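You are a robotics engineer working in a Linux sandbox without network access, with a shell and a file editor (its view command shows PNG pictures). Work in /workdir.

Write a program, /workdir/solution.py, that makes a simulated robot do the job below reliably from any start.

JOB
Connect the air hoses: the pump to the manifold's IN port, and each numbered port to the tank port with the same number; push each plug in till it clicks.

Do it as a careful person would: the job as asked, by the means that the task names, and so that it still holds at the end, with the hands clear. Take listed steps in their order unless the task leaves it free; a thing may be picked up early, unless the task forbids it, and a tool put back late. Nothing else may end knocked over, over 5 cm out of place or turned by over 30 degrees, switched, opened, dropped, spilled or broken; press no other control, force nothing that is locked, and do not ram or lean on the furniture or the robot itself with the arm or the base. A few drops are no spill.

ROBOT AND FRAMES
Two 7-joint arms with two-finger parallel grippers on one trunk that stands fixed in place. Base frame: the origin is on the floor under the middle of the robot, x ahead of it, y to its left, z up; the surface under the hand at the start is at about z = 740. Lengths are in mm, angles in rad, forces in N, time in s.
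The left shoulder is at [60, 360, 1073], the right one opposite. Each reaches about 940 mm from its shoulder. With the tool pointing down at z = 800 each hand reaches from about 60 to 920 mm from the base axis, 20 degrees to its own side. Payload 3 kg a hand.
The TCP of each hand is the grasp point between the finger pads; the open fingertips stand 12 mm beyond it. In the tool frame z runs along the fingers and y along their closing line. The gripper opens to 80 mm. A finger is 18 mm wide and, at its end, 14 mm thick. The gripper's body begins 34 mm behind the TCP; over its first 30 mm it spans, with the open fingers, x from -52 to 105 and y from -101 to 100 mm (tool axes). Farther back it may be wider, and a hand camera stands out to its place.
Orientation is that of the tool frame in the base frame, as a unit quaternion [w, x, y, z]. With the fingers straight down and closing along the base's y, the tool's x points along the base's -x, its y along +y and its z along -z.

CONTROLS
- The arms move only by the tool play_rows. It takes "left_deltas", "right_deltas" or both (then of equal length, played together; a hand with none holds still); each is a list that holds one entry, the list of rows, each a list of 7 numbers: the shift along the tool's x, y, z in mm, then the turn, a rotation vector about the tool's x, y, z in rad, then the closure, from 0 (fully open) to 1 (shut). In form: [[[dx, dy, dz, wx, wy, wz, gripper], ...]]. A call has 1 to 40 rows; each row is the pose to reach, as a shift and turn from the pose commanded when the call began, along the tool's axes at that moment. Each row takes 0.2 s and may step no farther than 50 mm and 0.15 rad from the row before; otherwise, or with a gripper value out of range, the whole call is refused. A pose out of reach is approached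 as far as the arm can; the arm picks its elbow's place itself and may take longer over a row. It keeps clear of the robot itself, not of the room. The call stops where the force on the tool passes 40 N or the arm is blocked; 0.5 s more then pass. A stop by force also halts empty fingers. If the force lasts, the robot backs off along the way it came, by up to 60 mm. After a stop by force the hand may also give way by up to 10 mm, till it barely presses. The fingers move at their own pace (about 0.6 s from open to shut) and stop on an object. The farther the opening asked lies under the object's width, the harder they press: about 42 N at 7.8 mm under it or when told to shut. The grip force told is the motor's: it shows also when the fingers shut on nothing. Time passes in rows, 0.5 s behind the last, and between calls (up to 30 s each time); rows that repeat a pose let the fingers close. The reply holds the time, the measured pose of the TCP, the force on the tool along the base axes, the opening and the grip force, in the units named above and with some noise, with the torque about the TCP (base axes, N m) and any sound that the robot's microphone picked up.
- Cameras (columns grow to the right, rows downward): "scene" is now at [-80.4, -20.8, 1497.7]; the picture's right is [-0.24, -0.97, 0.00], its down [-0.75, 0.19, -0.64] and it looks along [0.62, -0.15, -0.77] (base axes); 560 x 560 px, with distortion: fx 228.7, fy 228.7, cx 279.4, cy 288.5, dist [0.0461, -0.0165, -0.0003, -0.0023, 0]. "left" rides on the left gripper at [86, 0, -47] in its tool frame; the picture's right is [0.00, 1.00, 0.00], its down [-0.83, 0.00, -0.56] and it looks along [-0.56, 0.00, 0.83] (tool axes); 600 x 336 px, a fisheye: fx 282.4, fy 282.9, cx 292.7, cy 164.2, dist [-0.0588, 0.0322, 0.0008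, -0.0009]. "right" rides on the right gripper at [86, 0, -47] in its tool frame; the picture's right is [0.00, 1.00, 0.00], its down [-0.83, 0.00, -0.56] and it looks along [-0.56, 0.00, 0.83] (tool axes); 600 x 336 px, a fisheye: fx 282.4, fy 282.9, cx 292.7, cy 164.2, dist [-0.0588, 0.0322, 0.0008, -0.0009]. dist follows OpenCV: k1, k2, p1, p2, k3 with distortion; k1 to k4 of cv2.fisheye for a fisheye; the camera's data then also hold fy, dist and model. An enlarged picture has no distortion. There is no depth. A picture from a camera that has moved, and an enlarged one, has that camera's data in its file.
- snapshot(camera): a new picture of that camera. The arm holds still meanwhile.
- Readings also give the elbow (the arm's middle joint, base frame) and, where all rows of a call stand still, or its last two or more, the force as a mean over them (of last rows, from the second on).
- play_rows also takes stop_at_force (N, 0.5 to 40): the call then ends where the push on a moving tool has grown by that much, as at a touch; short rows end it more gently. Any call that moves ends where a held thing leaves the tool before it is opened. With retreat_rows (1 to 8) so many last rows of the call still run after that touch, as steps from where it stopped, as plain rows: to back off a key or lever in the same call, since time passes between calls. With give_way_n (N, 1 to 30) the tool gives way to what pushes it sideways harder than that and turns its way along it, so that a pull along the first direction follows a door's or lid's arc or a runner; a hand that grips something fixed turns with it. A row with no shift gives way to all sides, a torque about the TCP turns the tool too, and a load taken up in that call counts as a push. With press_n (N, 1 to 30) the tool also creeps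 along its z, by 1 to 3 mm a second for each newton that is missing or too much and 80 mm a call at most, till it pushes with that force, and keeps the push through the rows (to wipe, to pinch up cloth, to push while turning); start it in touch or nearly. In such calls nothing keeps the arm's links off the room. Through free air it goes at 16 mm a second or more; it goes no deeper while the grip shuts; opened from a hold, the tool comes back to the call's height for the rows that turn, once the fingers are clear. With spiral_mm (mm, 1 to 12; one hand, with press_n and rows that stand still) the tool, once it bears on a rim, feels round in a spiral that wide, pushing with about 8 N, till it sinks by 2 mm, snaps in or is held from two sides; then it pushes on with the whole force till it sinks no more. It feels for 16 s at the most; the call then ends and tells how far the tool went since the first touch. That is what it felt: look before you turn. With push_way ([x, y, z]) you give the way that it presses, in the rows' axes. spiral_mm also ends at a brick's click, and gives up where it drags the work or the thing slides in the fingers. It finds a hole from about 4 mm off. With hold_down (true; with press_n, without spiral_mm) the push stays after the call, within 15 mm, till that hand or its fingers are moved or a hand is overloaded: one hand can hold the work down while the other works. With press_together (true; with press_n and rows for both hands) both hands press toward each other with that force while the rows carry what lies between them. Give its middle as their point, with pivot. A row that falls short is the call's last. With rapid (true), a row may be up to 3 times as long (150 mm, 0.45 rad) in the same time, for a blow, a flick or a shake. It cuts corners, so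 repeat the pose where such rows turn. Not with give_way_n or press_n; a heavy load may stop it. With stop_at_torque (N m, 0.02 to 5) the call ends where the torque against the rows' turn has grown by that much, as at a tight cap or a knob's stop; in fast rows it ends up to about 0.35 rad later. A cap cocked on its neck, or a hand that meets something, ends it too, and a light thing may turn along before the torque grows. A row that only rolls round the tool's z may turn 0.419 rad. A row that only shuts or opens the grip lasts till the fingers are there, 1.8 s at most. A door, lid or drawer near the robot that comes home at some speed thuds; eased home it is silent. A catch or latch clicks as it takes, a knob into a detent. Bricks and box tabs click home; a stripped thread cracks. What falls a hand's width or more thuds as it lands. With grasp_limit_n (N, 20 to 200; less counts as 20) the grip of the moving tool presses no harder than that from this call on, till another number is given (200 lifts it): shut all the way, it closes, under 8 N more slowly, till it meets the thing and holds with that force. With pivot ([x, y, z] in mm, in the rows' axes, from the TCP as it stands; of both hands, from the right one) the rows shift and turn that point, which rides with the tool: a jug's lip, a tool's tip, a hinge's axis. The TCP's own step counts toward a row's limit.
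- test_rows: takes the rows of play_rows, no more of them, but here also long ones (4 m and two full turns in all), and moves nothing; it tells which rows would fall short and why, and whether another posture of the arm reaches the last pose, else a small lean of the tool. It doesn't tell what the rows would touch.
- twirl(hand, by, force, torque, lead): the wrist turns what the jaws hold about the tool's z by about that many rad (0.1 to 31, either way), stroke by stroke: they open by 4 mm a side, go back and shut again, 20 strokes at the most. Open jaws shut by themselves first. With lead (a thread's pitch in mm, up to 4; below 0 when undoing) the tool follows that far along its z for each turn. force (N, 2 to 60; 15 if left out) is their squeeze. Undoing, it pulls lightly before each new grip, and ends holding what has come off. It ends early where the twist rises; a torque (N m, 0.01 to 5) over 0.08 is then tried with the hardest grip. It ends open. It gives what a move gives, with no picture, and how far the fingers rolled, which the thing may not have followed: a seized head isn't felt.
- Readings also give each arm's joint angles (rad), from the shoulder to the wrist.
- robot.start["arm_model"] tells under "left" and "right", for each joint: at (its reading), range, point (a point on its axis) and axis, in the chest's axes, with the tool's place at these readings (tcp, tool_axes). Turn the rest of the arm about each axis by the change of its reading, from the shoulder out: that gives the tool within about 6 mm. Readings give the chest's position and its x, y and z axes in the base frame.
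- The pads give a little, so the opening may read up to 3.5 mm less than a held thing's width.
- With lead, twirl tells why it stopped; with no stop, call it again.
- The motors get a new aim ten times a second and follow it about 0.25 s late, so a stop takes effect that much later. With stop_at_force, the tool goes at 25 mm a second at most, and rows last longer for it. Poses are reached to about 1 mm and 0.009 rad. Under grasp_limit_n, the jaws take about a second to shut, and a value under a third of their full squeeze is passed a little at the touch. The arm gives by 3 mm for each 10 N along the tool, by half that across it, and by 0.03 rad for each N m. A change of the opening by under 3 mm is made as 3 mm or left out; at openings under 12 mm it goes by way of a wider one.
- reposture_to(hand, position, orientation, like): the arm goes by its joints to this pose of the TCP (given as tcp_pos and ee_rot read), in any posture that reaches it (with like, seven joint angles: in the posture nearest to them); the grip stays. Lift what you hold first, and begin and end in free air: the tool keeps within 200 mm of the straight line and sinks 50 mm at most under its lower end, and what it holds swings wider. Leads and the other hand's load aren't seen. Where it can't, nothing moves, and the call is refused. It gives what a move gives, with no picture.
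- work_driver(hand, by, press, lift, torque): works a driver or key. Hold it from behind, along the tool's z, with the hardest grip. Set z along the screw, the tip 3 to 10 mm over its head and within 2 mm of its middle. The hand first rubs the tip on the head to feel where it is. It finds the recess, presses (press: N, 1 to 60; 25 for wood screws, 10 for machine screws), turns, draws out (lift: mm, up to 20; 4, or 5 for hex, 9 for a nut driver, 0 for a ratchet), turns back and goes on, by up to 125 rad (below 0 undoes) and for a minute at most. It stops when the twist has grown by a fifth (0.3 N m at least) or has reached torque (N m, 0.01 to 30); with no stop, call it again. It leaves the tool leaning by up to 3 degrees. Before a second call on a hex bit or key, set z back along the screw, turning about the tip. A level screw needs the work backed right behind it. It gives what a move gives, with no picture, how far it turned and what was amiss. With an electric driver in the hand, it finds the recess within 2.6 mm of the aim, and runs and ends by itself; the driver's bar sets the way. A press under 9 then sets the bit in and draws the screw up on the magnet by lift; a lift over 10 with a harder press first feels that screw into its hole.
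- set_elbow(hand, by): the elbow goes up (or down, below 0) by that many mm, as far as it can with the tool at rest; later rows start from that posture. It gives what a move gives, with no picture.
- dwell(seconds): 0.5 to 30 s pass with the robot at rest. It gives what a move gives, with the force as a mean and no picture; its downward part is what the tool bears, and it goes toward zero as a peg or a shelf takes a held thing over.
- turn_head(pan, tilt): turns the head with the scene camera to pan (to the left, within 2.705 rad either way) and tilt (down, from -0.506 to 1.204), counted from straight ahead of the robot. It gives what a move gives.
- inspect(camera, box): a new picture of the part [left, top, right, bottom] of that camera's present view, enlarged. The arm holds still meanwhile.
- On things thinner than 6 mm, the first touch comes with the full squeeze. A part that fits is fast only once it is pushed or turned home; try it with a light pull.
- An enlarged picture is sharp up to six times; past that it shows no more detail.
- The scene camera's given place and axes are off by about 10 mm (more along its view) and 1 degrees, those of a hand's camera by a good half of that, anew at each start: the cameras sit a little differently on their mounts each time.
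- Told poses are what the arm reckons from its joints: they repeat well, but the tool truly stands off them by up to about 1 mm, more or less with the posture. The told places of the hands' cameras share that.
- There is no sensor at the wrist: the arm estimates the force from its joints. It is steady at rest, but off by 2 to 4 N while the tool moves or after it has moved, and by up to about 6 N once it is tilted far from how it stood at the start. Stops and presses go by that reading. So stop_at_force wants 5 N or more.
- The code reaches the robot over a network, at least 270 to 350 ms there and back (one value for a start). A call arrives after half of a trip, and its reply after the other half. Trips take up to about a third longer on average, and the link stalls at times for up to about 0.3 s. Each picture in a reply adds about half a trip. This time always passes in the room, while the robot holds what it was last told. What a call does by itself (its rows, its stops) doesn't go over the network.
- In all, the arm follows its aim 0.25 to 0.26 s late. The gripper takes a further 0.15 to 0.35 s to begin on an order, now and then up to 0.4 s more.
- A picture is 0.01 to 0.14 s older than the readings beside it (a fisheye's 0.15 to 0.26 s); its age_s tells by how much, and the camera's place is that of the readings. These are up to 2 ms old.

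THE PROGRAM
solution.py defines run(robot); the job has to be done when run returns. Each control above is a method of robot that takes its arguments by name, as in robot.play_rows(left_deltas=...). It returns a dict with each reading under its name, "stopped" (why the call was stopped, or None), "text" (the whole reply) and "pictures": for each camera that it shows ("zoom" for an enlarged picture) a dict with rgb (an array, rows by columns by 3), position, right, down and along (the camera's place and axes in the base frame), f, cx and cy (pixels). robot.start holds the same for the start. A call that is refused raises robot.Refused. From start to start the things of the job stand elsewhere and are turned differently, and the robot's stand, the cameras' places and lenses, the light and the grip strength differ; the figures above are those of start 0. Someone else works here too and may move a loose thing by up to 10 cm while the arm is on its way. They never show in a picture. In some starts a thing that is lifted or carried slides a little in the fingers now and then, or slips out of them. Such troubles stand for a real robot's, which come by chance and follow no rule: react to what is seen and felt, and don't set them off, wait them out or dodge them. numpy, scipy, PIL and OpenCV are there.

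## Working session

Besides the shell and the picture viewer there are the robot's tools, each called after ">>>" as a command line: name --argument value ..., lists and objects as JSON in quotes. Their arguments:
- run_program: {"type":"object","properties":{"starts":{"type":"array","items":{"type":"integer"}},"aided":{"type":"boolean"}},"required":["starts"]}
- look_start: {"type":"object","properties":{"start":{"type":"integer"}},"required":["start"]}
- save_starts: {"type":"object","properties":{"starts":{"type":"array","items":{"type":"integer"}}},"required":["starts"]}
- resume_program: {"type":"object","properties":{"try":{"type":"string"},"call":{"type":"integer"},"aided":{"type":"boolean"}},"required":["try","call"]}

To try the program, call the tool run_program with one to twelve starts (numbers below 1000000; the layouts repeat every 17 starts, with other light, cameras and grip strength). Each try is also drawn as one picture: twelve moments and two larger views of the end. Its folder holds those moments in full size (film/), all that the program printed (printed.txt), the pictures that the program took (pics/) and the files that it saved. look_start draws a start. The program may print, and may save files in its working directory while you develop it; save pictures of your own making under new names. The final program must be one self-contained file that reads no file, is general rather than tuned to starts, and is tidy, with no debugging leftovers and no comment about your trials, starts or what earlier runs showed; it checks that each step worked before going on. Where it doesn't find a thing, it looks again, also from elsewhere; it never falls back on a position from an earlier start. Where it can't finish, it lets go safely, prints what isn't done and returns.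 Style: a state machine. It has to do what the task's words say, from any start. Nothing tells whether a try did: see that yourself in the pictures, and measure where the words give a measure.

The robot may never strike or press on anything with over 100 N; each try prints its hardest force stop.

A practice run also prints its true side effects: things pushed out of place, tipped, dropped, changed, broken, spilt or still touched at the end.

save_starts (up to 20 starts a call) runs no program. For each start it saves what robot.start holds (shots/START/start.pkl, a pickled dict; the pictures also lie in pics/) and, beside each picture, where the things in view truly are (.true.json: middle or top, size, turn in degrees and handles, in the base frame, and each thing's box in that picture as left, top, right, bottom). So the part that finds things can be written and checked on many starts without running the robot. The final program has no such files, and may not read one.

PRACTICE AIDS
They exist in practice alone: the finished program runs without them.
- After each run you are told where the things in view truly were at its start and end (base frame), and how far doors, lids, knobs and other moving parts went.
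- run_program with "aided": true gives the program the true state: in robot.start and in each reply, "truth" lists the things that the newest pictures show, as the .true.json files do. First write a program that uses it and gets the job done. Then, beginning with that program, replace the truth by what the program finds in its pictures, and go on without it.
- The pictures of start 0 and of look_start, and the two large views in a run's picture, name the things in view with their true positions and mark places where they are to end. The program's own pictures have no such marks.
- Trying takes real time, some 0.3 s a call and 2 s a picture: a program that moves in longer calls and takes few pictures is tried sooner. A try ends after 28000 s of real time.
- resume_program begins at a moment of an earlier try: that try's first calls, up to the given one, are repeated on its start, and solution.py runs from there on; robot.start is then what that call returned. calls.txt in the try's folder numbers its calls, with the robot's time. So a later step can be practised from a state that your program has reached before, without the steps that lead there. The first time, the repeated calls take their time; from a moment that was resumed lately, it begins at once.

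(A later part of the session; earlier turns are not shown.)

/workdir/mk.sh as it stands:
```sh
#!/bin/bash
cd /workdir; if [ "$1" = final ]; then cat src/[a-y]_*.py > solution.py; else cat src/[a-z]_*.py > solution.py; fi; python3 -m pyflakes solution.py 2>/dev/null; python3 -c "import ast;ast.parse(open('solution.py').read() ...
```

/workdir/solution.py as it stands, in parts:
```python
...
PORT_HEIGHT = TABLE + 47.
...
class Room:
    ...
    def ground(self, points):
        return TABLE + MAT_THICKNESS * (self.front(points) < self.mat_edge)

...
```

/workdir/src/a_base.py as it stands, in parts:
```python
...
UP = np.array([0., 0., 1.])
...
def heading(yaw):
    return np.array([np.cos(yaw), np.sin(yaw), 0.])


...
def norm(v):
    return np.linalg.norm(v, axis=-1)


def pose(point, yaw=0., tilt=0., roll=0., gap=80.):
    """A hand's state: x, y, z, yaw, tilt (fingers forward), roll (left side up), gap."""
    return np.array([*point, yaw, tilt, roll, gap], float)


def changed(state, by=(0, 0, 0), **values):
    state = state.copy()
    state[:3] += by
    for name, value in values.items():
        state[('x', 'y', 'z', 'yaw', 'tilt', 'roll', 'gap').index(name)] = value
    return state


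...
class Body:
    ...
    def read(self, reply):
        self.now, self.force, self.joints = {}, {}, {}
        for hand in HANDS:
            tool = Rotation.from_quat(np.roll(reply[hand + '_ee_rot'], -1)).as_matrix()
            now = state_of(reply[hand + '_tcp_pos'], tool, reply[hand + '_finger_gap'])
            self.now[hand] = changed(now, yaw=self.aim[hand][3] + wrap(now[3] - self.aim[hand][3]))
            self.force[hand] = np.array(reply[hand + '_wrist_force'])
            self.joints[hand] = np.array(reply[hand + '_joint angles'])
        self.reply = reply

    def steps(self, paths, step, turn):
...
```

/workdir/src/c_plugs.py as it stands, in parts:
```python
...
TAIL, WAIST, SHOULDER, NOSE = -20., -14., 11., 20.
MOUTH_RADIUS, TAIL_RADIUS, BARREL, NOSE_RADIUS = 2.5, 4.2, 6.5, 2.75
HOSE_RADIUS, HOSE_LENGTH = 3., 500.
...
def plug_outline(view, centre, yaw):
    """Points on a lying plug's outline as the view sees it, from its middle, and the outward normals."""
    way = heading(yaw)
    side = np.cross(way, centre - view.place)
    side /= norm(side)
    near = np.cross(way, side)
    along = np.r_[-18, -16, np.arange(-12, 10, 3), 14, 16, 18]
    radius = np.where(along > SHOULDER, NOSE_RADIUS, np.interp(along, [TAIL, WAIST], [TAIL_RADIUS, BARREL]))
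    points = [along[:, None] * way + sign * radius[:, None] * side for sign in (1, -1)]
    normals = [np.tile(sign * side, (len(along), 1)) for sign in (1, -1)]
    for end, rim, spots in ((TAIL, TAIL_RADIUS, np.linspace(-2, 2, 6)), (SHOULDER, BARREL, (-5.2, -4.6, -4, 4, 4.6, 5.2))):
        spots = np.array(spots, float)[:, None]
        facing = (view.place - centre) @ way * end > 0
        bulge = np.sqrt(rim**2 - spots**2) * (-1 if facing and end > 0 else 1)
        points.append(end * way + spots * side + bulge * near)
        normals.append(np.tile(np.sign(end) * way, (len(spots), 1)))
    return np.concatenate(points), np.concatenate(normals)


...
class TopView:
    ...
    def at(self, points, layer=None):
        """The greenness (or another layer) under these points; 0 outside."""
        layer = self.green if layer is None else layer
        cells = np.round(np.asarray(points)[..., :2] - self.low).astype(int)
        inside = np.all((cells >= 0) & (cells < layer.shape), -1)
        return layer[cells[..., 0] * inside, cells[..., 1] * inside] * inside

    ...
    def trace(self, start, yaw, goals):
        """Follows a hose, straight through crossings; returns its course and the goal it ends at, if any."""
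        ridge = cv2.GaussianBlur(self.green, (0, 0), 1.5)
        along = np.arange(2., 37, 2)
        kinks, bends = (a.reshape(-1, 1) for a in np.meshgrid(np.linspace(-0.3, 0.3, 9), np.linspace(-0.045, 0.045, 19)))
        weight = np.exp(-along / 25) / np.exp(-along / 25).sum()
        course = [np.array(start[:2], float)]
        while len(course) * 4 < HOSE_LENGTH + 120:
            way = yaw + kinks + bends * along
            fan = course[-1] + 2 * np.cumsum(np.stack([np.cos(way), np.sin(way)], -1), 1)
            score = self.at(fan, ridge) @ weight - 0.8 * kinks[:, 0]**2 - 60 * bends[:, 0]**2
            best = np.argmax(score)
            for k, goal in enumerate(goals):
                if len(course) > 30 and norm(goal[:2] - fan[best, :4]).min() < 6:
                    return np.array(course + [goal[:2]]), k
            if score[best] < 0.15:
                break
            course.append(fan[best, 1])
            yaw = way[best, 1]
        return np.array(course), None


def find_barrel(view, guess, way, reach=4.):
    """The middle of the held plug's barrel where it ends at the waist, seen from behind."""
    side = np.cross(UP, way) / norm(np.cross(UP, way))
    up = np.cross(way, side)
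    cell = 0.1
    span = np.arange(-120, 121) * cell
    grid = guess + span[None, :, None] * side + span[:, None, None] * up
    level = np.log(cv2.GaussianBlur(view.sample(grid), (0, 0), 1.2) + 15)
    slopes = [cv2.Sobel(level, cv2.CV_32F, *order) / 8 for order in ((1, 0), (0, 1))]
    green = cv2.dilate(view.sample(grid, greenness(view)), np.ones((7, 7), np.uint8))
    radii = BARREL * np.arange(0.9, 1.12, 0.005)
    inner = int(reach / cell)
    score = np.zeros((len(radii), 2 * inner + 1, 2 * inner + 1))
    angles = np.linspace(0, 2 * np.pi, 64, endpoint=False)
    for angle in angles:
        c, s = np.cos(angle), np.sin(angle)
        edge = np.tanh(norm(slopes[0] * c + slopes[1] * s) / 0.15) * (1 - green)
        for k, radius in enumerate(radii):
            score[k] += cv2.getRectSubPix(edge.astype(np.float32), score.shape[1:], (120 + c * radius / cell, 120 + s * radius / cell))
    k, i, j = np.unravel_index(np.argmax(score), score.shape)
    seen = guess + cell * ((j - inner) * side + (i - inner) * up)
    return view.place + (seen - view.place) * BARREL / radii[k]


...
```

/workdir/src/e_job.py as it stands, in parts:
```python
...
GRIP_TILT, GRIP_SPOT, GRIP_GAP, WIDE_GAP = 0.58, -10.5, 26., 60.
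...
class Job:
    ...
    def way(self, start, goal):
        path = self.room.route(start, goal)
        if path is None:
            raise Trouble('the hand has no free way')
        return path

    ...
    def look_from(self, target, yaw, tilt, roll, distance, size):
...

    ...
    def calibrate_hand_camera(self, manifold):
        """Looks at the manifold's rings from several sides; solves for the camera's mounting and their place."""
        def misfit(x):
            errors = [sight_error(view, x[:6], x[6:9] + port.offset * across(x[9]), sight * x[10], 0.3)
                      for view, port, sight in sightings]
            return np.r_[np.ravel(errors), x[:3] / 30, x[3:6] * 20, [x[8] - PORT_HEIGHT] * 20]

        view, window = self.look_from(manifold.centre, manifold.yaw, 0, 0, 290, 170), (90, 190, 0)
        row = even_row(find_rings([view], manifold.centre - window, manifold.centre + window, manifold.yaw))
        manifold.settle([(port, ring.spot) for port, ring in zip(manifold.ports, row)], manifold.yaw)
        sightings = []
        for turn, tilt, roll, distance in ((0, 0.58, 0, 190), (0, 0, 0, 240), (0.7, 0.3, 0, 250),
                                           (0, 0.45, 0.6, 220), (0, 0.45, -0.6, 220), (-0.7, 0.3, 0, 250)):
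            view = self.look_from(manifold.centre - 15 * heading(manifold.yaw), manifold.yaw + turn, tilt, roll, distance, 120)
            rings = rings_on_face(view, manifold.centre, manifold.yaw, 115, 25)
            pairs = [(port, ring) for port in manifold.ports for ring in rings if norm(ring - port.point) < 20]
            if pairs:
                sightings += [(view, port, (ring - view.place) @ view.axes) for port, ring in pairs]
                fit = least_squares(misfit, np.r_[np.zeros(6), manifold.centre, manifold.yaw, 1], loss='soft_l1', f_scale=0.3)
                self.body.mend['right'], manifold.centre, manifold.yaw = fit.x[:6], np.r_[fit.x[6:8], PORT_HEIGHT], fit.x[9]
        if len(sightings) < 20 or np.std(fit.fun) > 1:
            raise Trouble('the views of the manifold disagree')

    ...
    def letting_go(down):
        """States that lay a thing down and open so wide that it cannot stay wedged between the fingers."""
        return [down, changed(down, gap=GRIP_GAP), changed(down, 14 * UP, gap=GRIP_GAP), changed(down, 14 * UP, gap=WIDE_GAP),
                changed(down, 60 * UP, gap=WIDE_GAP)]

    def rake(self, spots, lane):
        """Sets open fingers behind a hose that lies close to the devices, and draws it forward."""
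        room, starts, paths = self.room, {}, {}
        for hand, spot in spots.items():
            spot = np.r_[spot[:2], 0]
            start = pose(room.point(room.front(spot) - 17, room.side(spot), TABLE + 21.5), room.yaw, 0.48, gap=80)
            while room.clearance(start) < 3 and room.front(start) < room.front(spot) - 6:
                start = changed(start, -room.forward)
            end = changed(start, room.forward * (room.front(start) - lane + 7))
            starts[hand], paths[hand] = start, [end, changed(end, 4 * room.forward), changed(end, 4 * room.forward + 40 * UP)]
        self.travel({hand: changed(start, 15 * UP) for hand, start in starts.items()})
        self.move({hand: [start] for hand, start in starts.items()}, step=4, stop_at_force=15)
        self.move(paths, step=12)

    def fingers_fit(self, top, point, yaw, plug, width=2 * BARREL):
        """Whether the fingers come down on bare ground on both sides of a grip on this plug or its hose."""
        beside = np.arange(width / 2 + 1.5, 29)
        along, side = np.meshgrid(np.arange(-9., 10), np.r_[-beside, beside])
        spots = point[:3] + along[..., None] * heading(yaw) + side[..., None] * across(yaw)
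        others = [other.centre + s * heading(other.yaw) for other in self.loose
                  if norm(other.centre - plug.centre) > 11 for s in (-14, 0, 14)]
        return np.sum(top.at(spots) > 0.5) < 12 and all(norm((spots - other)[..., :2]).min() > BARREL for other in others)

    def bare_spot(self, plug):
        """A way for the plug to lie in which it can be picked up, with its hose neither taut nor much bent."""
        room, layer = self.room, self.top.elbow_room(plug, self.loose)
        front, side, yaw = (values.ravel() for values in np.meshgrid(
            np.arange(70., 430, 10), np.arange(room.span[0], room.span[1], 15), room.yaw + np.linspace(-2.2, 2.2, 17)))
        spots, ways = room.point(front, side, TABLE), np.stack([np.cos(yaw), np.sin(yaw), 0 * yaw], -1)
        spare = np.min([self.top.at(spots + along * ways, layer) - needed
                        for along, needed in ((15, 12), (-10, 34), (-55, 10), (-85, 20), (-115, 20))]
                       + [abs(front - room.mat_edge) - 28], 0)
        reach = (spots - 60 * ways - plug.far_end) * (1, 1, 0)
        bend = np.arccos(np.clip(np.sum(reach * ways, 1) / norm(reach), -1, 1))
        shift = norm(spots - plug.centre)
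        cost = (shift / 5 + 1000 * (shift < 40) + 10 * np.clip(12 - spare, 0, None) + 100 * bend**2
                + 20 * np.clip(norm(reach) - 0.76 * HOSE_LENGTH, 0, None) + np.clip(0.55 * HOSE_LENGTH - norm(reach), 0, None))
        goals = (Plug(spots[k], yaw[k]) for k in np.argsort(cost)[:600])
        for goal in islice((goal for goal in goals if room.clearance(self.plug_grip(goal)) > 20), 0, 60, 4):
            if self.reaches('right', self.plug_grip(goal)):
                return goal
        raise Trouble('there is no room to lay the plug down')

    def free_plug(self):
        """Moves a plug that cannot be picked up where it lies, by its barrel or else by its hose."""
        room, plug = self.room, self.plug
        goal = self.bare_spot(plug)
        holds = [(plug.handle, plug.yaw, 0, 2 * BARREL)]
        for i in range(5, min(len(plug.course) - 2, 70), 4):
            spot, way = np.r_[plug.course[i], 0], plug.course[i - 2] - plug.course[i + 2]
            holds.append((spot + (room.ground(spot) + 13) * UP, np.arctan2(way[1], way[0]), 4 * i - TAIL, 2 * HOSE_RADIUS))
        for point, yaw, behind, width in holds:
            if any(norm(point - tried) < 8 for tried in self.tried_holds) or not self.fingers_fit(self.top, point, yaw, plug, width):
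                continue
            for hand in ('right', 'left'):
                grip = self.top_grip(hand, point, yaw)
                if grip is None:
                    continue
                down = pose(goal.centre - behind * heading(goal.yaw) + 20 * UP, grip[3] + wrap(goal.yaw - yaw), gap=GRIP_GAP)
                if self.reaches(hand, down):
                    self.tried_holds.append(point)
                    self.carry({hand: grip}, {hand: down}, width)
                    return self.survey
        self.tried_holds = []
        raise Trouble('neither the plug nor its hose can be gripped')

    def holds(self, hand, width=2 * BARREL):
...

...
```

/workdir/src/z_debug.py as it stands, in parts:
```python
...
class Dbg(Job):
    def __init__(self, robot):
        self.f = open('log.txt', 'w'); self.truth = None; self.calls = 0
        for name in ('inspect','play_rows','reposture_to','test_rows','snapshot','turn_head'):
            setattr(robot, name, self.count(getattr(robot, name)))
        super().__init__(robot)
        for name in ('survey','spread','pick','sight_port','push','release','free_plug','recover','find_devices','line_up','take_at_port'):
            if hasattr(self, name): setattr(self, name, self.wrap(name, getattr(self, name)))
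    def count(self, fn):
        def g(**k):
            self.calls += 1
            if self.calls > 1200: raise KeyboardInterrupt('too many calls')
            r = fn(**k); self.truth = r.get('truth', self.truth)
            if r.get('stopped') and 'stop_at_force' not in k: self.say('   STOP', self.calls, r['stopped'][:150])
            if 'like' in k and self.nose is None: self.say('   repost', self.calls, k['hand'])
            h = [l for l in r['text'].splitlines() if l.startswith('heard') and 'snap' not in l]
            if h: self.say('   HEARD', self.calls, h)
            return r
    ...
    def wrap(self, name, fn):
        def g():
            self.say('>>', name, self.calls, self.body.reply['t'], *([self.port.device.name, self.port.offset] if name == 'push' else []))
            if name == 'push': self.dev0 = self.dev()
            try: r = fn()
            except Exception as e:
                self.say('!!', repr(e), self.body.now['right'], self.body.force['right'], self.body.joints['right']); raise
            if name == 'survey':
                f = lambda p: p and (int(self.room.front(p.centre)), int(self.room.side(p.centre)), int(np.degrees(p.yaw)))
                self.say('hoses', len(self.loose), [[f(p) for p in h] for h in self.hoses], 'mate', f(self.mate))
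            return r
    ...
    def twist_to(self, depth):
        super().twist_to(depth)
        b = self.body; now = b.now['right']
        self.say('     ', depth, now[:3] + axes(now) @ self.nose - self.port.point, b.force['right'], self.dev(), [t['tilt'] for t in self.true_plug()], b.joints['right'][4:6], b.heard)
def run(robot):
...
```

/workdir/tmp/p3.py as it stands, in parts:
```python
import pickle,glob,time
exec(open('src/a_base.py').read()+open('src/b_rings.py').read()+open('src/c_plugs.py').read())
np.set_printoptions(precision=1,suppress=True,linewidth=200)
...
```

```bash
cd /workdir && python3 - <<'EOF'
def edit(p, pairs):
    s=open(p).read()
    for a,b in pairs:
        assert s.count(a)==1,(a,s.count(a))
        s=s.replace(a,b)
    open(p,'w').write(s)
edit('src/a_base.py',[
("self.now, self.force, self.joints = {}, {}, {}","self.now, self.joints = {}, {}"),
("            self.force[hand] = np.array(reply[hand + '_wrist_force'])\n",""),
("        self.reply = reply\n",""),
])
edit('src/c_plugs.py',[
("""    for end, rim, spots in ((TAIL, TAIL_RADIUS, np.linspace(-2, 2, 6)), (SHOULDER, BARREL, (-5.2, -4.6, -4, 4, 4.6, 5.2))):
""","""    for end, rim, spots in ((TAIL, TAIL_RADIUS, np.linspace(-2, 2, 6)),
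                            (SHOULDER, BARREL, (-5.2, -4.6, -4, 4, 4.6, 5.2))):
"""),
("""        kinks, bends = (a.reshape(-1, 1) for a in np.meshgrid(np.linspace(-0.3, 0.3, 9), np.linspace(-0.045, 0.045, 19)))
""","""        kinks, bends = np.reshape(np.meshgrid(np.linspace(-0.3, 0.3, 9), np.linspace(-0.045, 0.045, 19)), (2, -1, 1))
"""),
("""            score[k] += cv2.getRectSubPix(edge.astype(np.float32), score.shape[1:], (120 + c * radius / cell, 120 + s * radius / cell))
""","""            middle = 120 + c * radius / cell, 120 + s * radius / cell
            score[k] += cv2.getRectSubPix(edge.astype(np.float32), score.shape[1:], middle)
"""),
])
edit('src/e_job.py',[
("""            view = self.look_from(manifold.centre - 15 * heading(manifold.yaw), manifold.yaw + turn, tilt, roll, distance, 120)
""","""            target = manifold.centre - 15 * heading(manifold.yaw)
            view = self.look_from(target, manifold.yaw + turn, tilt, roll, distance, 120)
"""),
("""                fit = least_squares(misfit, np.r_[np.zeros(6), manifold.centre, manifold.yaw, 1], loss='soft_l1', f_scale=0.3)
                self.body.mend['right'], manifold.centre, manifold.yaw = fit.x[:6], np.r_[fit.x[6:8], PORT_HEIGHT], fit.x[9]
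""","""                guess = np.r_[np.zeros(6), manifold.centre, manifold.yaw, 1]
                fit = least_squares(misfit, guess, loss='soft_l1', f_scale=0.3)
                self.body.mend['right'] = fit.x[:6]
                manifold.centre, manifold.yaw = np.r_[fit.x[6:8], PORT_HEIGHT], fit.x[9]
"""),
("""        return [down, changed(down, gap=GRIP_GAP), changed(down, 14 * UP, gap=GRIP_GAP), changed(down, 14 * UP, gap=WIDE_GAP),
                changed(down, 60 * UP, gap=WIDE_GAP)]
""","""        return [down] + [changed(down, rise * UP, gap=gap)
                         for rise, gap in ((0, GRIP_GAP), (14, GRIP_GAP), (14, WIDE_GAP), (60, WIDE_GAP))]
"""),
("""            starts[hand], paths[hand] = start, [end, changed(end, 4 * room.forward), changed(end, 4 * room.forward + 40 * UP)]
""","""            starts[hand] = start
            paths[hand] = [end, changed(end, 4 * room.forward), changed(end, 4 * room.forward + 40 * UP)]
"""),
("""        return np.sum(top.at(spots) > 0.5) < 12 and all(norm((spots - other)[..., :2]).min() > BARREL for other in others)
""","""        clear_of_plugs = all(norm((spots - other)[..., :2]).min() > BARREL for other in others)
        return clear_of_plugs and np.sum(top.at(spots) > 0.5) < 12
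"""),
("""        cost = (shift / 5 + 1000 * (shift < 40) + 10 * np.clip(12 - spare, 0, None) + 100 * bend**2
                + 20 * np.clip(norm(reach) - 0.76 * HOSE_LENGTH, 0, None) + np.clip(0.55 * HOSE_LENGTH - norm(reach), 0, None))
""","""        taut, slack = np.maximum([norm(reach) - 0.76 * HOSE_LENGTH, 0.55 * HOSE_LENGTH - norm(reach)], 0)
        cost = shift / 5 + 1000 * (shift < 40) + 10 * np.maximum(12 - spare, 0) + 100 * bend**2 + 20 * taut + slack
"""),
("""            holds.append((spot + (room.ground(spot) + 13) * UP, np.arctan2(way[1], way[0]), 4 * i - TAIL, 2 * HOSE_RADIUS))
""","""            spot[2] = room.ground(spot) + 13
            holds.append((spot, np.arctan2(way[1], way[0]), 4 * i - TAIL, 2 * HOSE_RADIUS))
"""),
("""            if any(norm(point - tried) < 8 for tried in self.tried_holds) or not self.fingers_fit(self.top, point, yaw, plug, width):
                continue
""","""            tried = any(norm(point - earlier) < 8 for earlier in self.tried_holds)
            if tried or not self.fingers_fit(self.top, point, yaw, plug, width):
                continue
"""),
("""                down = pose(goal.centre - behind * heading(goal.yaw) + 20 * UP, grip[3] + wrap(goal.yaw - yaw), gap=GRIP_GAP)
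""","""                place = goal.centre - behind * heading(goal.yaw) + 20 * UP
                down = pose(place, grip[3] + wrap(goal.yaw - yaw), gap=GRIP_GAP)
"""),
])
edit('src/z_debug.py',[
("r = fn(**k); self.truth","r = fn(**k); self.t = r.get('t', self.t); self.F = np.array(r.get('right_wrist_force', self.F)); self.truth"),
("self.truth = None; self.calls = 0","self.truth = None; self.calls = 0; self.t = 0; self.F = np.zeros(3)"),
("self.body.reply['t']","self.t"),
("self.body.force['right']","self.F"),
("b.force['right']","self.F"),
])
EOF
./mk.sh; awk 'length>120{print FILENAME": "FNR": "length}' src/[a-y]_*.py; python3 -c "
exec(open('solution.py').read()); print('ok')"
```

```text
ok
```

>>> run_program --starts '[34,35,36,38,39,40]' --aided true

```text
start 34: the program ran to its end; ended at 1187 s after 530 calls; force stops 0; side effects: none; picture: runs/038_start34/film.png
truly, at the start (base frame, mm): green air hose middle [687.0, -126.0, 748.0]; hose plug middle [685.0, 144.0, 751.0], turned -164.0 degrees; hose plug middle [688.0, -395.0, 752.0], turned -32.0 degrees; green air hose middle [649.0, -226.0, 748.0]; hose plug middle [648.0, 44.0, 751.0], turned -164.0 degrees; hose plug middle [651.0, -495.0, 752.0], turned -32.0 degrees; green air hose middle [611.0, -126.0, 748.0]; hose plug middle [609.0, 143.0, 751.0], turned -164.0 degrees; hose plug middle [612.0, -395.0, 751.0], turned -9.0 degrees; green air hose middle [573.0, -226.0, 748.0]; hose plug middle [572.0, 43.0, 751.0], turned -156.0 degrees; hose plug middle [575.0, -496.0, 751.0], turned -9.0 degrees; green air hose middle [535.0, -126.0, 748.0]; hose plug middle [533.0, 143.0, 751.0], turned -155.0 degrees; hose plug middle [536.0, -396.0, 751.0], turned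 -9.0 degrees; green and red twin tank middle [780.0, 100.0, 822.0], turned -90.0 degrees
truly, at the end (base frame, mm): green air hose middle [656.0, -69.0, 763.0]; hose plug middle [730.0, 140.0, 787.0], turned 86.0 degrees; hose plug middle [755.0, -267.0, 787.0], turned 98.0 degrees; green air hose middle [618.0, -360.0, 763.0]; hose plug middle [753.0, -224.0, 786.0], turned -74.0 degrees; hose plug middle [737.0, -491.0, 786.0], turned 179.0 degrees; green air hose middle [611.0, -66.0, 763.0]; hose plug middle [731.0, 57.0, 786.0], turned -45.0 degrees; hose plug middle [749.0, -180.0, 786.0], turned 151.0 degrees; green air hose middle [611.0, -360.0, 765.0]; hose plug middle [758.0, -311.0, 786.0], turned -77.0 degrees; hose plug middle [737.0, -408.0, 787.0], turned -135.0 degrees; green air hose middle [605.0, -107.0, 765.0]; hose plug middle [734.0, -44.0, 787.0], turned -61.0 degrees; hose plug middle [747.0, -137.0, 786.0], turned 105.0 degrees; grey rubber mat middle [682.0, -175.0, 742.0], turned -89.0 degrees
push: the plug did not click
all five hoses are connected, and each plug has clicked

start 35: the program ran to its end; ended at 972 s after 453 calls; force stops 0; side effects: none; picture: runs/038_start35/film.png
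truly, at the start (base frame, mm): green air hose middle [692.0, -138.0, 748.0]; hose plug middle [697.0, 131.0, 751.0], turned -165.0 degrees; hose plug middle [687.0, -407.0, 752.0], turned -33.0 degrees; green air hose middle [652.0, -237.0, 748.0]; hose plug middle [657.0, 32.0, 751.0], turned -165.0 degrees; hose plug middle [647.0, -507.0, 752.0], turned -33.0 degrees; green air hose middle [616.0, -137.0, 748.0]; hose plug middle [621.0, 132.0, 751.0], turned -165.0 degrees; hose plug middle [611.0, -406.0, 751.0], turned -10.0 degrees; green air hose middle [576.0, -236.0, 748.0]; hose plug middle [581.0, 33.0, 751.0], turned -157.0 degrees; hose plug middle [571.0, -505.0, 751.0], turned -10.0 degrees; green air hose middle [540.0, -135.0, 748.0]; hose plug middle [545.0, 134.0, 751.0], turned -156.0 degrees; hose plug middle [535.0, -405.0, 751.0], turned -11.0 degrees
truly, at the end (base frame, mm): green air hose middle [652.0, -76.0, 763.0]; hose plug middle [741.0, 127.0, 787.0], turned -55.0 degrees; hose plug middle [741.0, -280.0, 787.0], turned 173.0 degrees; green air hose middle [610.0, -370.0, 763.0]; hose plug middle [743.0, -238.0, 786.0], turned 40.0 degrees; hose plug middle [729.0, -506.0, 786.0], turned 129.0 degrees; green air hose middle [612.0, -76.0, 762.0]; hose plug middle [739.0, 44.0, 786.0], turned 46.0 degrees; hose plug middle [745.0, -193.0, 786.0], turned 104.0 degrees; green air hose middle [599.0, -376.0, 765.0]; hose plug middle [740.0, -325.0, 786.0], turned 51.0 degrees; hose plug middle [731.0, -423.0, 787.0], turned 102.0 degrees; green air hose middle [606.0, -104.0, 766.0]; hose plug middle [741.0, -58.0, 787.0], turned -90.0 degrees; hose plug middle [746.0, -150.0, 786.0], turned -97.0 degrees; air manifold middle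 [790.0, -239.0, 776.0], turned -92.0 degrees
all five hoses are connected, and each plug has clicked

start 36: the program ran to its end; ended at 1040 s after 467 calls; force stops 0; side effects: none; picture: runs/038_start36/film.png
truly, at the start (base frame, mm): green air hose middle [727.0, -130.0, 748.0]; hose plug middle [727.0, 139.0, 751.0], turned -101.0 degrees; hose plug middle [727.0, -399.0, 751.0], turned -6.0 degrees; green air hose middle [689.0, -230.0, 748.0]; hose plug middle [689.0, 39.0, 751.0], turned -95.0 degrees; hose plug middle [689.0, -499.0, 751.0], turned -5.0 degrees; green air hose middle [651.0, -130.0, 748.0]; hose plug middle [651.0, 139.0, 751.0], turned -129.0 degrees; hose plug middle [651.0, -399.0, 751.0], turned -4.0 degrees; green air hose middle [613.0, -230.0, 748.0]; hose plug middle [613.0, 39.0, 751.0], turned -30.0 degrees; hose plug middle [613.0, -499.0, 751.0], turned -5.0 degrees; green air hose middle [575.0, -130.0, 748.0]; hose plug middle [575.0, 139.0, 751.0], turned -30.0 degrees; hose plug middle [575.0, -399.0, 751.0], turned -5.0 degrees; blue and yellow twin tank middle [822.0, -455.0, 822.0], turned -90.0 degrees
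truly, at the end (base frame, mm): green air hose middle [689.0, -69.0, 763.0]; hose plug middle [774.0, 137.0, 787.0], turned 71.0 degrees; hose plug middle [780.0, -271.0, 787.0], turned 97.0 degrees; green air hose middle [651.0, -365.0, 763.0]; hose plug middle [780.0, -229.0, 786.0], turned 82.0 degrees; hose plug middle [773.0, -497.0, 786.0], turned 104.0 degrees; green air hose middle [647.0, -67.0, 763.0]; hose plug middle [773.0, 54.0, 786.0], turned -78.0 degrees; hose plug middle [780.0, -184.0, 786.0], turned 169.0 degrees; green air hose middle [640.0, -371.0, 765.0]; hose plug middle [780.0, -316.0, 786.0], turned -81.0 degrees; hose plug middle [772.0, -414.0, 787.0], turned 104.0 degrees; green air hose middle [639.0, -103.0, 765.0]; hose plug middle [772.0, -48.0, 787.0], turned -82.0 degrees; hose plug middle [780.0, -141.0, 787.0], turned 163.0 degrees; grey rubber mat middle [720.0, -180.0, 742.0], turned -90.0 degrees
all five hoses are connected, and each plug has clicked

start 38: the program ran to its end; ended at 1772 s after 706 calls; force stops 0; side effects: none; picture: runs/038_start38/film.png
truly, at the start (base frame, mm): green air hose middle [688.0, -142.0, 748.0]; hose plug middle [684.0, 128.0, 751.0], turned -163.0 degrees; hose plug middle [691.0, -411.0, 752.0], turned -32.0 degrees; green air hose middle [651.0, -242.0, 748.0]; hose plug middle [647.0, 27.0, 751.0], turned -163.0 degrees; hose plug middle [655.0, -511.0, 752.0], turned -32.0 degrees; green air hose middle [612.0, -143.0, 748.0]; hose plug middle [608.0, 127.0, 751.0], turned -163.0 degrees; hose plug middle [615.0, -412.0, 751.0], turned -8.0 degrees; green air hose middle [575.0, -243.0, 748.0]; hose plug middle [571.0, 26.0, 751.0], turned -156.0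 degrees; hose plug middle [579.0, -512.0, 751.0], turned -9.0 degrees; green air hose middle [536.0, -144.0, 748.0]; hose plug middle [532.0, 126.0, 751.0], turned -154.0 degrees; hose plug middle [539.0, -413.0, 751.0], turned -9.0 degrees; blue and yellow twin tank middle [787.0, -465.0, 822.0], turned -89.0 degrees
truly, at the end (base frame, mm): green air hose middle [654.0, -81.0, 763.0]; hose plug middle [734.0, 124.0, 787.0], turned -82.0 degrees; hose plug middle [758.0, -283.0, 787.0], turned -102.0 degrees; green air hose middle [626.0, -373.0, 764.0]; hose plug middle [761.0, -240.0, 786.0], turned 78.0 degrees; hose plug middle [742.0, -509.0, 786.0], turned 106.0 degrees; green air hose middle [619.0, -81.0, 763.0]; hose plug middle [735.0, 41.0, 786.0], turned 55.0 degrees; hose plug middle [763.0, -196.0, 786.0], turned 102.0 degrees; green air hose middle [612.0, -377.0, 764.0]; hose plug middle [755.0, -327.0, 786.0], turned -80.0 degrees; hose plug middle [741.0, -426.0, 787.0], turned 102.0 degrees; green air hose middle [628.0, -108.0, 767.0]; hose plug middle [765.0, -62.0, 787.0], turned 62.0 degrees; hose plug middle [766.0, -153.0, 787.0], turned 98.0 degrees; grey rubber mat middle [686.0, -192.0, 742.0], turned -89.0 degrees
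push: the plug did not click
push: the plug did not click
push: the plug did not click
all five hoses are connected, and each plug has clicked

start 39: the program ran to its end; ended at 1668 s after 659 calls; force stops 0; side effects: none; picture: runs/038_start39/film.png
truly, at the start (base frame, mm): green air hose middle [678.0, -127.0, 748.0]; hose plug middle [682.0, 142.0, 751.0], turned -165.0 degrees; hose plug middle [674.0, -396.0, 752.0], turned -33.0 degrees; green air hose middle [638.0, -226.0, 748.0]; hose plug middle [642.0, 43.0, 751.0], turned -165.0 degrees; hose plug middle [634.0, -496.0, 752.0], turned -33.0 degrees; green air hose middle [602.0, -126.0, 748.0]; hose plug middle [606.0, 143.0, 751.0], turned -165.0 degrees; hose plug middle [598.0, -395.0, 751.0], turned -10.0 degrees; green air hose middle [562.0, -225.0, 748.0]; hose plug middle [566.0, 44.0, 751.0], turned -157.0 degrees; hose plug middle [559.0, -495.0, 751.0], turned -10.0 degrees; green air hose middle [526.0, -125.0, 748.0]; hose plug middle [530.0, 144.0, 751.0], turned -156.0 degrees; hose plug middle [522.0, -394.0, 751.0], turned -10.0 degrees; green and red twin tank middle [776.0, 97.0, 822.0], turned -91.0 degrees
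truly, at the end (base frame, mm): green air hose middle [645.0, -67.0, 763.0]; hose plug middle [730.0, 137.0, 787.0], turned 82.0 degrees; hose plug middle [741.0, -268.0, 787.0], turned 93.0 degrees; green air hose middle [611.0, -355.0, 764.0]; hose plug middle [743.0, -226.0, 786.0], turned 79.0 degrees; hose plug middle [731.0, -492.0, 786.0], turned 96.0 degrees; green air hose middle [609.0, -64.0, 763.0]; hose plug middle [731.0, 53.0, 786.0], turned 3.0 degrees; hose plug middle [746.0, -182.0, 786.0], turned 104.0 degrees; green air hose middle [601.0, -361.0, 765.0]; hose plug middle [738.0, -313.0, 786.0], turned -42.0 degrees; hose plug middle [739.0, -409.0, 787.0], turned 94.0 degrees; green air hose middle [605.0, -107.0, 766.0]; hose plug middle [732.0, -46.0, 787.0], turned 86.0 degrees; hose plug middle [749.0, -138.0, 787.0], turned 94.0 degrees; air manifold middle [791.0, -228.0, 776.0], turned -94.0 degrees
find_devices: 9 ports are in sight, not ten
push: the plug did not click
push: the plug did not click
all five hoses are connected, and each plug has clicked

start 40: the program ran to its end; ended at 1018 s after 462 calls; force stops 0; side effects: none; picture: runs/038_start40/film.png
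truly, at the start (base frame, mm): green air hose middle [736.0, -136.0, 748.0]; hose plug middle [737.0, 133.0, 751.0], turned -164.0 degrees; hose plug middle [736.0, -406.0, 752.0], turned -33.0 degrees; green air hose middle [698.0, -236.0, 748.0]; hose plug middle [699.0, 33.0, 751.0], turned -164.0 degrees; hose plug middle [697.0, -505.0, 752.0], turned -33.0 degrees; green air hose middle [660.0, -136.0, 748.0]; hose plug middle [661.0, 133.0, 751.0], turned -164.0 degrees; hose plug middle [660.0, -405.0, 751.0], turned -9.0 degrees; green air hose middle [622.0, -236.0, 748.0]; hose plug middle [623.0, 33.0, 751.0], turned -157.0 degrees; hose plug middle [621.0, -505.0, 751.0], turned -10.0 degrees; green air hose middle [584.0, -136.0, 748.0]; hose plug middle [585.0, 133.0, 751.0], turned -155.0 degrees; hose plug middle [584.0, -405.0, 751.0], turned -10.0 degrees; green and red twin tank middle [832.0, 89.0, 822.0], turned -90.0 degrees
truly, at the end (base frame, mm): green air hose middle [700.0, -75.0, 763.0]; hose plug middle [784.0, 131.0, 787.0], turned 86.0 degrees; hose plug middle [790.0, -278.0, 787.0], turned 96.0 degrees; green air hose middle [659.0, -371.0, 763.0]; hose plug middle [789.0, -235.0, 786.0], turned 82.0 degrees; hose plug middle [781.0, -503.0, 786.0], turned 107.0 degrees; green air hose middle [656.0, -74.0, 762.0]; hose plug middle [782.0, 48.0, 786.0], turned 77.0 degrees; hose plug middle [789.0, -191.0, 786.0], turned 102.0 degrees; green air hose middle [649.0, -374.0, 765.0]; hose plug middle [790.0, -322.0, 786.0], turned -80.0 degrees; hose plug middle [781.0, -420.0, 787.0], turned 100.0 degrees; green air hose middle [650.0, -108.0, 766.0]; hose plug middle [785.0, -55.0, 787.0], turned -83.0 degrees; hose plug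 middle [788.0, -147.0, 786.0], turned 118.0 degrees; grey rubber mat middle [729.0, -186.0, 742.0], turned -90.0 degrees
all five hoses are connected, and each plug has clicked
```

```bash
cd /workdir && for s in 34 35 36 38 39 40; do echo "== $s"; awk '/>> push/{name=$5" "$6" "$7} /snap/{print name, "depth",$1} /!!/{print name, "FAIL", substr($0,1,110)} /pitch/{p=$0} />> push/{printf "%s | ", substr(p,1,70)}' runs/038_start$s/log.txt; done | cut -c1-200
```

```text
== 34
   pitch 1.26 true 2 [ 0.6 -0.6  0.3] | manifold -44.0  depth 12.26
   pitch 1.72 true 0 [-0.5 -0.6 -0.3] | left tank 42.0 depth 12.26
   pitch 0.69 true 0 [-0.2  0.4 -0.4] | right tank -42.0 depth 12.92
   pitch 0.8 true 0 [-0.1  0.2 -0.4] | manifold 0.0  depth 12.92
   pitch 2.06 true 0 [-0.3 -1.6  0.1] | manifold 44.0  depth 14.01
   pitch 0.69 true 0 [-0.4 -0.3 -0.1] | left tank -42.0 depth 11.51
   pitch 0.34 true 0 [-0.8  0.2 -0.2] | right tank 42.0 depth 14.91
   pitch 0.92 true 0 [-0.3  0.4 -0.1] | manifold -88.0  FAIL !! Trouble('the plug did not click') [ 737.2 -310.9  797.2    0.     0.6   -0.    11.4] [-3.7 -0.6 -0.4] [ 0.2
   pitch 0.34 true 1 [ 0.4  0.4 -0.3] | manifold -88.0  depth 14.46
   pitch 1.03 true 2 [-0.1 -0.3  0.4] | manifold 88.0  depth 14.46
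   pitch -0.23 true 0 [ 0.9 -0.5  0.8] | pump 0.0  depth 13.5
== 35
   pitch -0.34 true 0 [ 0.3 -1.7  0.4] | manifold -44.0  depth 13.5
   pitch 1.26 true 0 [-0.1 -1.8 -0.2] | left tank 42.0 depth 14.46
   pitch 1.72 true 0 [-0.3 -0.7 -1.5] | right tank -42.0 depth 12.92
   pitch 1.15 true 0 [ 0.5 -0.8 -0.3] | manifold 0.0  depth 12.92
   pitch 1.15 true 2 [ 0.5 -1.5 -0.3] | manifold 44.0  depth 13.5
   pitch 1.72 true 2 [-0.  -1.9  0.1] | left tank -42.0 depth 12.26
   pitch 1.26 true 2 [ 0.4 -1.6 -0.2] | right tank 42.0 depth 12.92
   pitch 0.34 true 1 [-0.2 -1.3 -0.1] | manifold -88.0  depth 12.92
   pitch 5.27 true 5 [ 1.4 -1.8  0.5] | manifold 88.0  depth 15.81
   pitch -0.11 true 0 [-0.2 -2.2 -0.1] | pump 0.0  depth 14.46
== 36
   pitch 0.34 true 0 [-0.5 -1.7  0.6] | manifold -44.0  depth 14.91
   pitch 0.8 true 0 [ 0.5 -1.1 -0.4] | left tank 42.0 depth 14.46
   pitch -0.23 true 0 [-0.1 -0.4  0.3] | right tank -42.0 depth 15.36
   pitch 1.03 true 1 [-0.5 -1.1  0.2] | manifold 0.0  depth 13.5
   pitch 0.34 true 0 [-0.8 -0.9  0.1] | manifold 44.0  depth 13.5
   pitch 0.11 true 0 [-0.5 -1.2  0.4] | left tank -42.0 depth 12.26
   pitch 0.23 true 0 [ 0.2 -0.5  0.3] | right tank 42.0 depth 14.01
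   pitch 0.57 true 0 [-0.  -0.7  0.4] | manifold -88.0  depth 16.71
   pitch 0.46 true 0 [-0.7 -0.9 -0.2] | manifold 88.0  depth 14.01
   pitch 0.8 true 0 [-0.8 -0.7 -0.1] | pump 0.0  depth 13.5
== 38
   pitch 0.46 true 1 [ 0.6 -1.2 -0.5] | manifold -44.0  depth 14.91
   pitch 0.46 true 0 [-0.2 -1.9 -0. ] | left tank 42.0 depth 14.01
   pitch 0.0 true 0 [ 0.1 -1.  -0.3] | right tank -42.0 depth 14.01
   pitch 0.8 true 1 [ 0.1 -1.4 -0.5] | manifold 0.0  depth 13.5
   pitch 0.23 true 0 [ 0.2 -1.8 -0.6] | manifold 44.0  depth 12.92
   pitch 0.34 true 0 [-0.1 -1.3  0.1] | left tank -42.0 depth 12.26
   pitch 0.23 true 0 [ 0.6 -1.2 -0.1] | right tank 42.0 depth 15.36
   pitch 0.34 true 0 [ 0.1 -0.5 -0.6] | manifold -88.0  depth 17.61
   pitch 0.23 true 0 [ 0.5 -2.4 -0.7] | manifold 88.0  FAIL !! Trouble('the plug did not click') [ 742.  -152.3  797.     0.     0.6   -0.    11.5] [ 0.   0.3 -1.5] [ 0.8
   pitch 1.95 true 2 [-0.4 -1.1 -0.1] | manifold 88.0  depth 18.96
   pitch 0.11 true 0 [ 0.5 -1.2 -0.7] | pump 0.0  FAIL !! Trouble('the plug did not click') [731.4 -61.  797.1   0.    0.6  -0.   11.6] [-3.2  1.  -3.6] [ 0.9  0.9 -
   pitch 0.46 true 0 [ 0.1 -0.8 -0.1] | pump 0.0  FAIL !! Trouble('the plug did not click') [745.5 -61.8 797.1   0.    0.6   0.   11.8] [-3.3  0.3 -3. ] [ 0.8  1.  -
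   pitch 0.57 true 0 [-0.  -1.3 -0.1] | pump 0.0  depth 15.81
== 39
 FAIL !! Trouble('9 ports are in sight, not ten') [ 649.6 -200.8 1050.     0.     0.     0.    26.3] [ 3.1  1.  -0.3
   pitch 0.23 true 0 [-0.1  0.4 -0.2] | manifold -44.0  depth 15.36
   pitch 1.72 true 0 [-0.6  0.9  0. ] | left tank 42.0 depth 14.01
   pitch 0.46 true 0 [ 0.3  0.3 -0.1] | right tank -42.0 depth 17.61
   pitch 1.6 true 2 [ 0.4 -0.2  0.4] | manifold 0.0  depth 13.5
   pitch 0.23 true 0 [0.5 0.2 0.5] | manifold 44.0  depth 15.36
   pitch 0.92 true 1 [-0.3 -0.3  0.4] | left tank -42.0 depth 13.5
   pitch 1.72 true 4 [-0.2  0.2 -0.3] | right tank 42.0 FAIL !! Trouble('the plug did not click') [ 721.6 -409.6  795.9   -0.     0.5   -0.    11.8] [-4.4  2.9 -2.1] [-0.2
   pitch 0.92 true 1 [-0.4  0.6  0.1] | right tank 42.0 depth 16.26
   pitch 0.57 true 0 [ 0.5  0.2 -0.1] | manifold -88.0  depth 19.41
   pitch -0.23 true 0 [0.1 0.1 0.1] | manifold 88.0  FAIL !! Trouble('the plug did not click') [ 734.5 -138.7  797.2   -0.     0.6   -0.    11.5] [-4.8  0.8 -1.1] [ 0.9
   pitch 1.26 true 2 [-0.1  0.9  0.5] | manifold 88.0  depth 16.26
   pitch 1.03 true 2 [ 0.8  0.2 -0.1] | pump 0.0  depth 15.81
== 40
   pitch 0.23 true 0 [-0.3 -0.5 -0.3] | manifold -44.0  depth 15.36
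   pitch 1.72 true 2 [-0.4  0.8  0.1] | left tank 42.0 depth 15.36
   pitch -0.11 true 0 [-0.6  0.1 -0.3] | right tank -42.0 depth 14.46
   pitch 0.57 true 0 [-0.4  0.5 -0.6] | manifold 0.0  depth 14.01
   pitch 1.03 true 1 [ 0.3 -0.7 -0.4] | manifold 44.0  depth 14.91
   pitch 0.23 true 0 [ 0.5 -0.5 -0.2] | left tank -42.0 depth 11.51
   pitch 1.49 true 2 [ 0.4 -0.4 -0.3] | right tank 42.0 depth 12.92
   pitch 0.46 true 0 [ 0.5 -0.1 -0.8] | manifold -88.0  depth 15.36
   pitch 3.32 true 4 [-1.4  1.1  0.2] | manifold 88.0  depth 13.5
   pitch -0.11 true 0 [ 0.2  0.4 -0.6] | pump 0.0  depth 14.46
```

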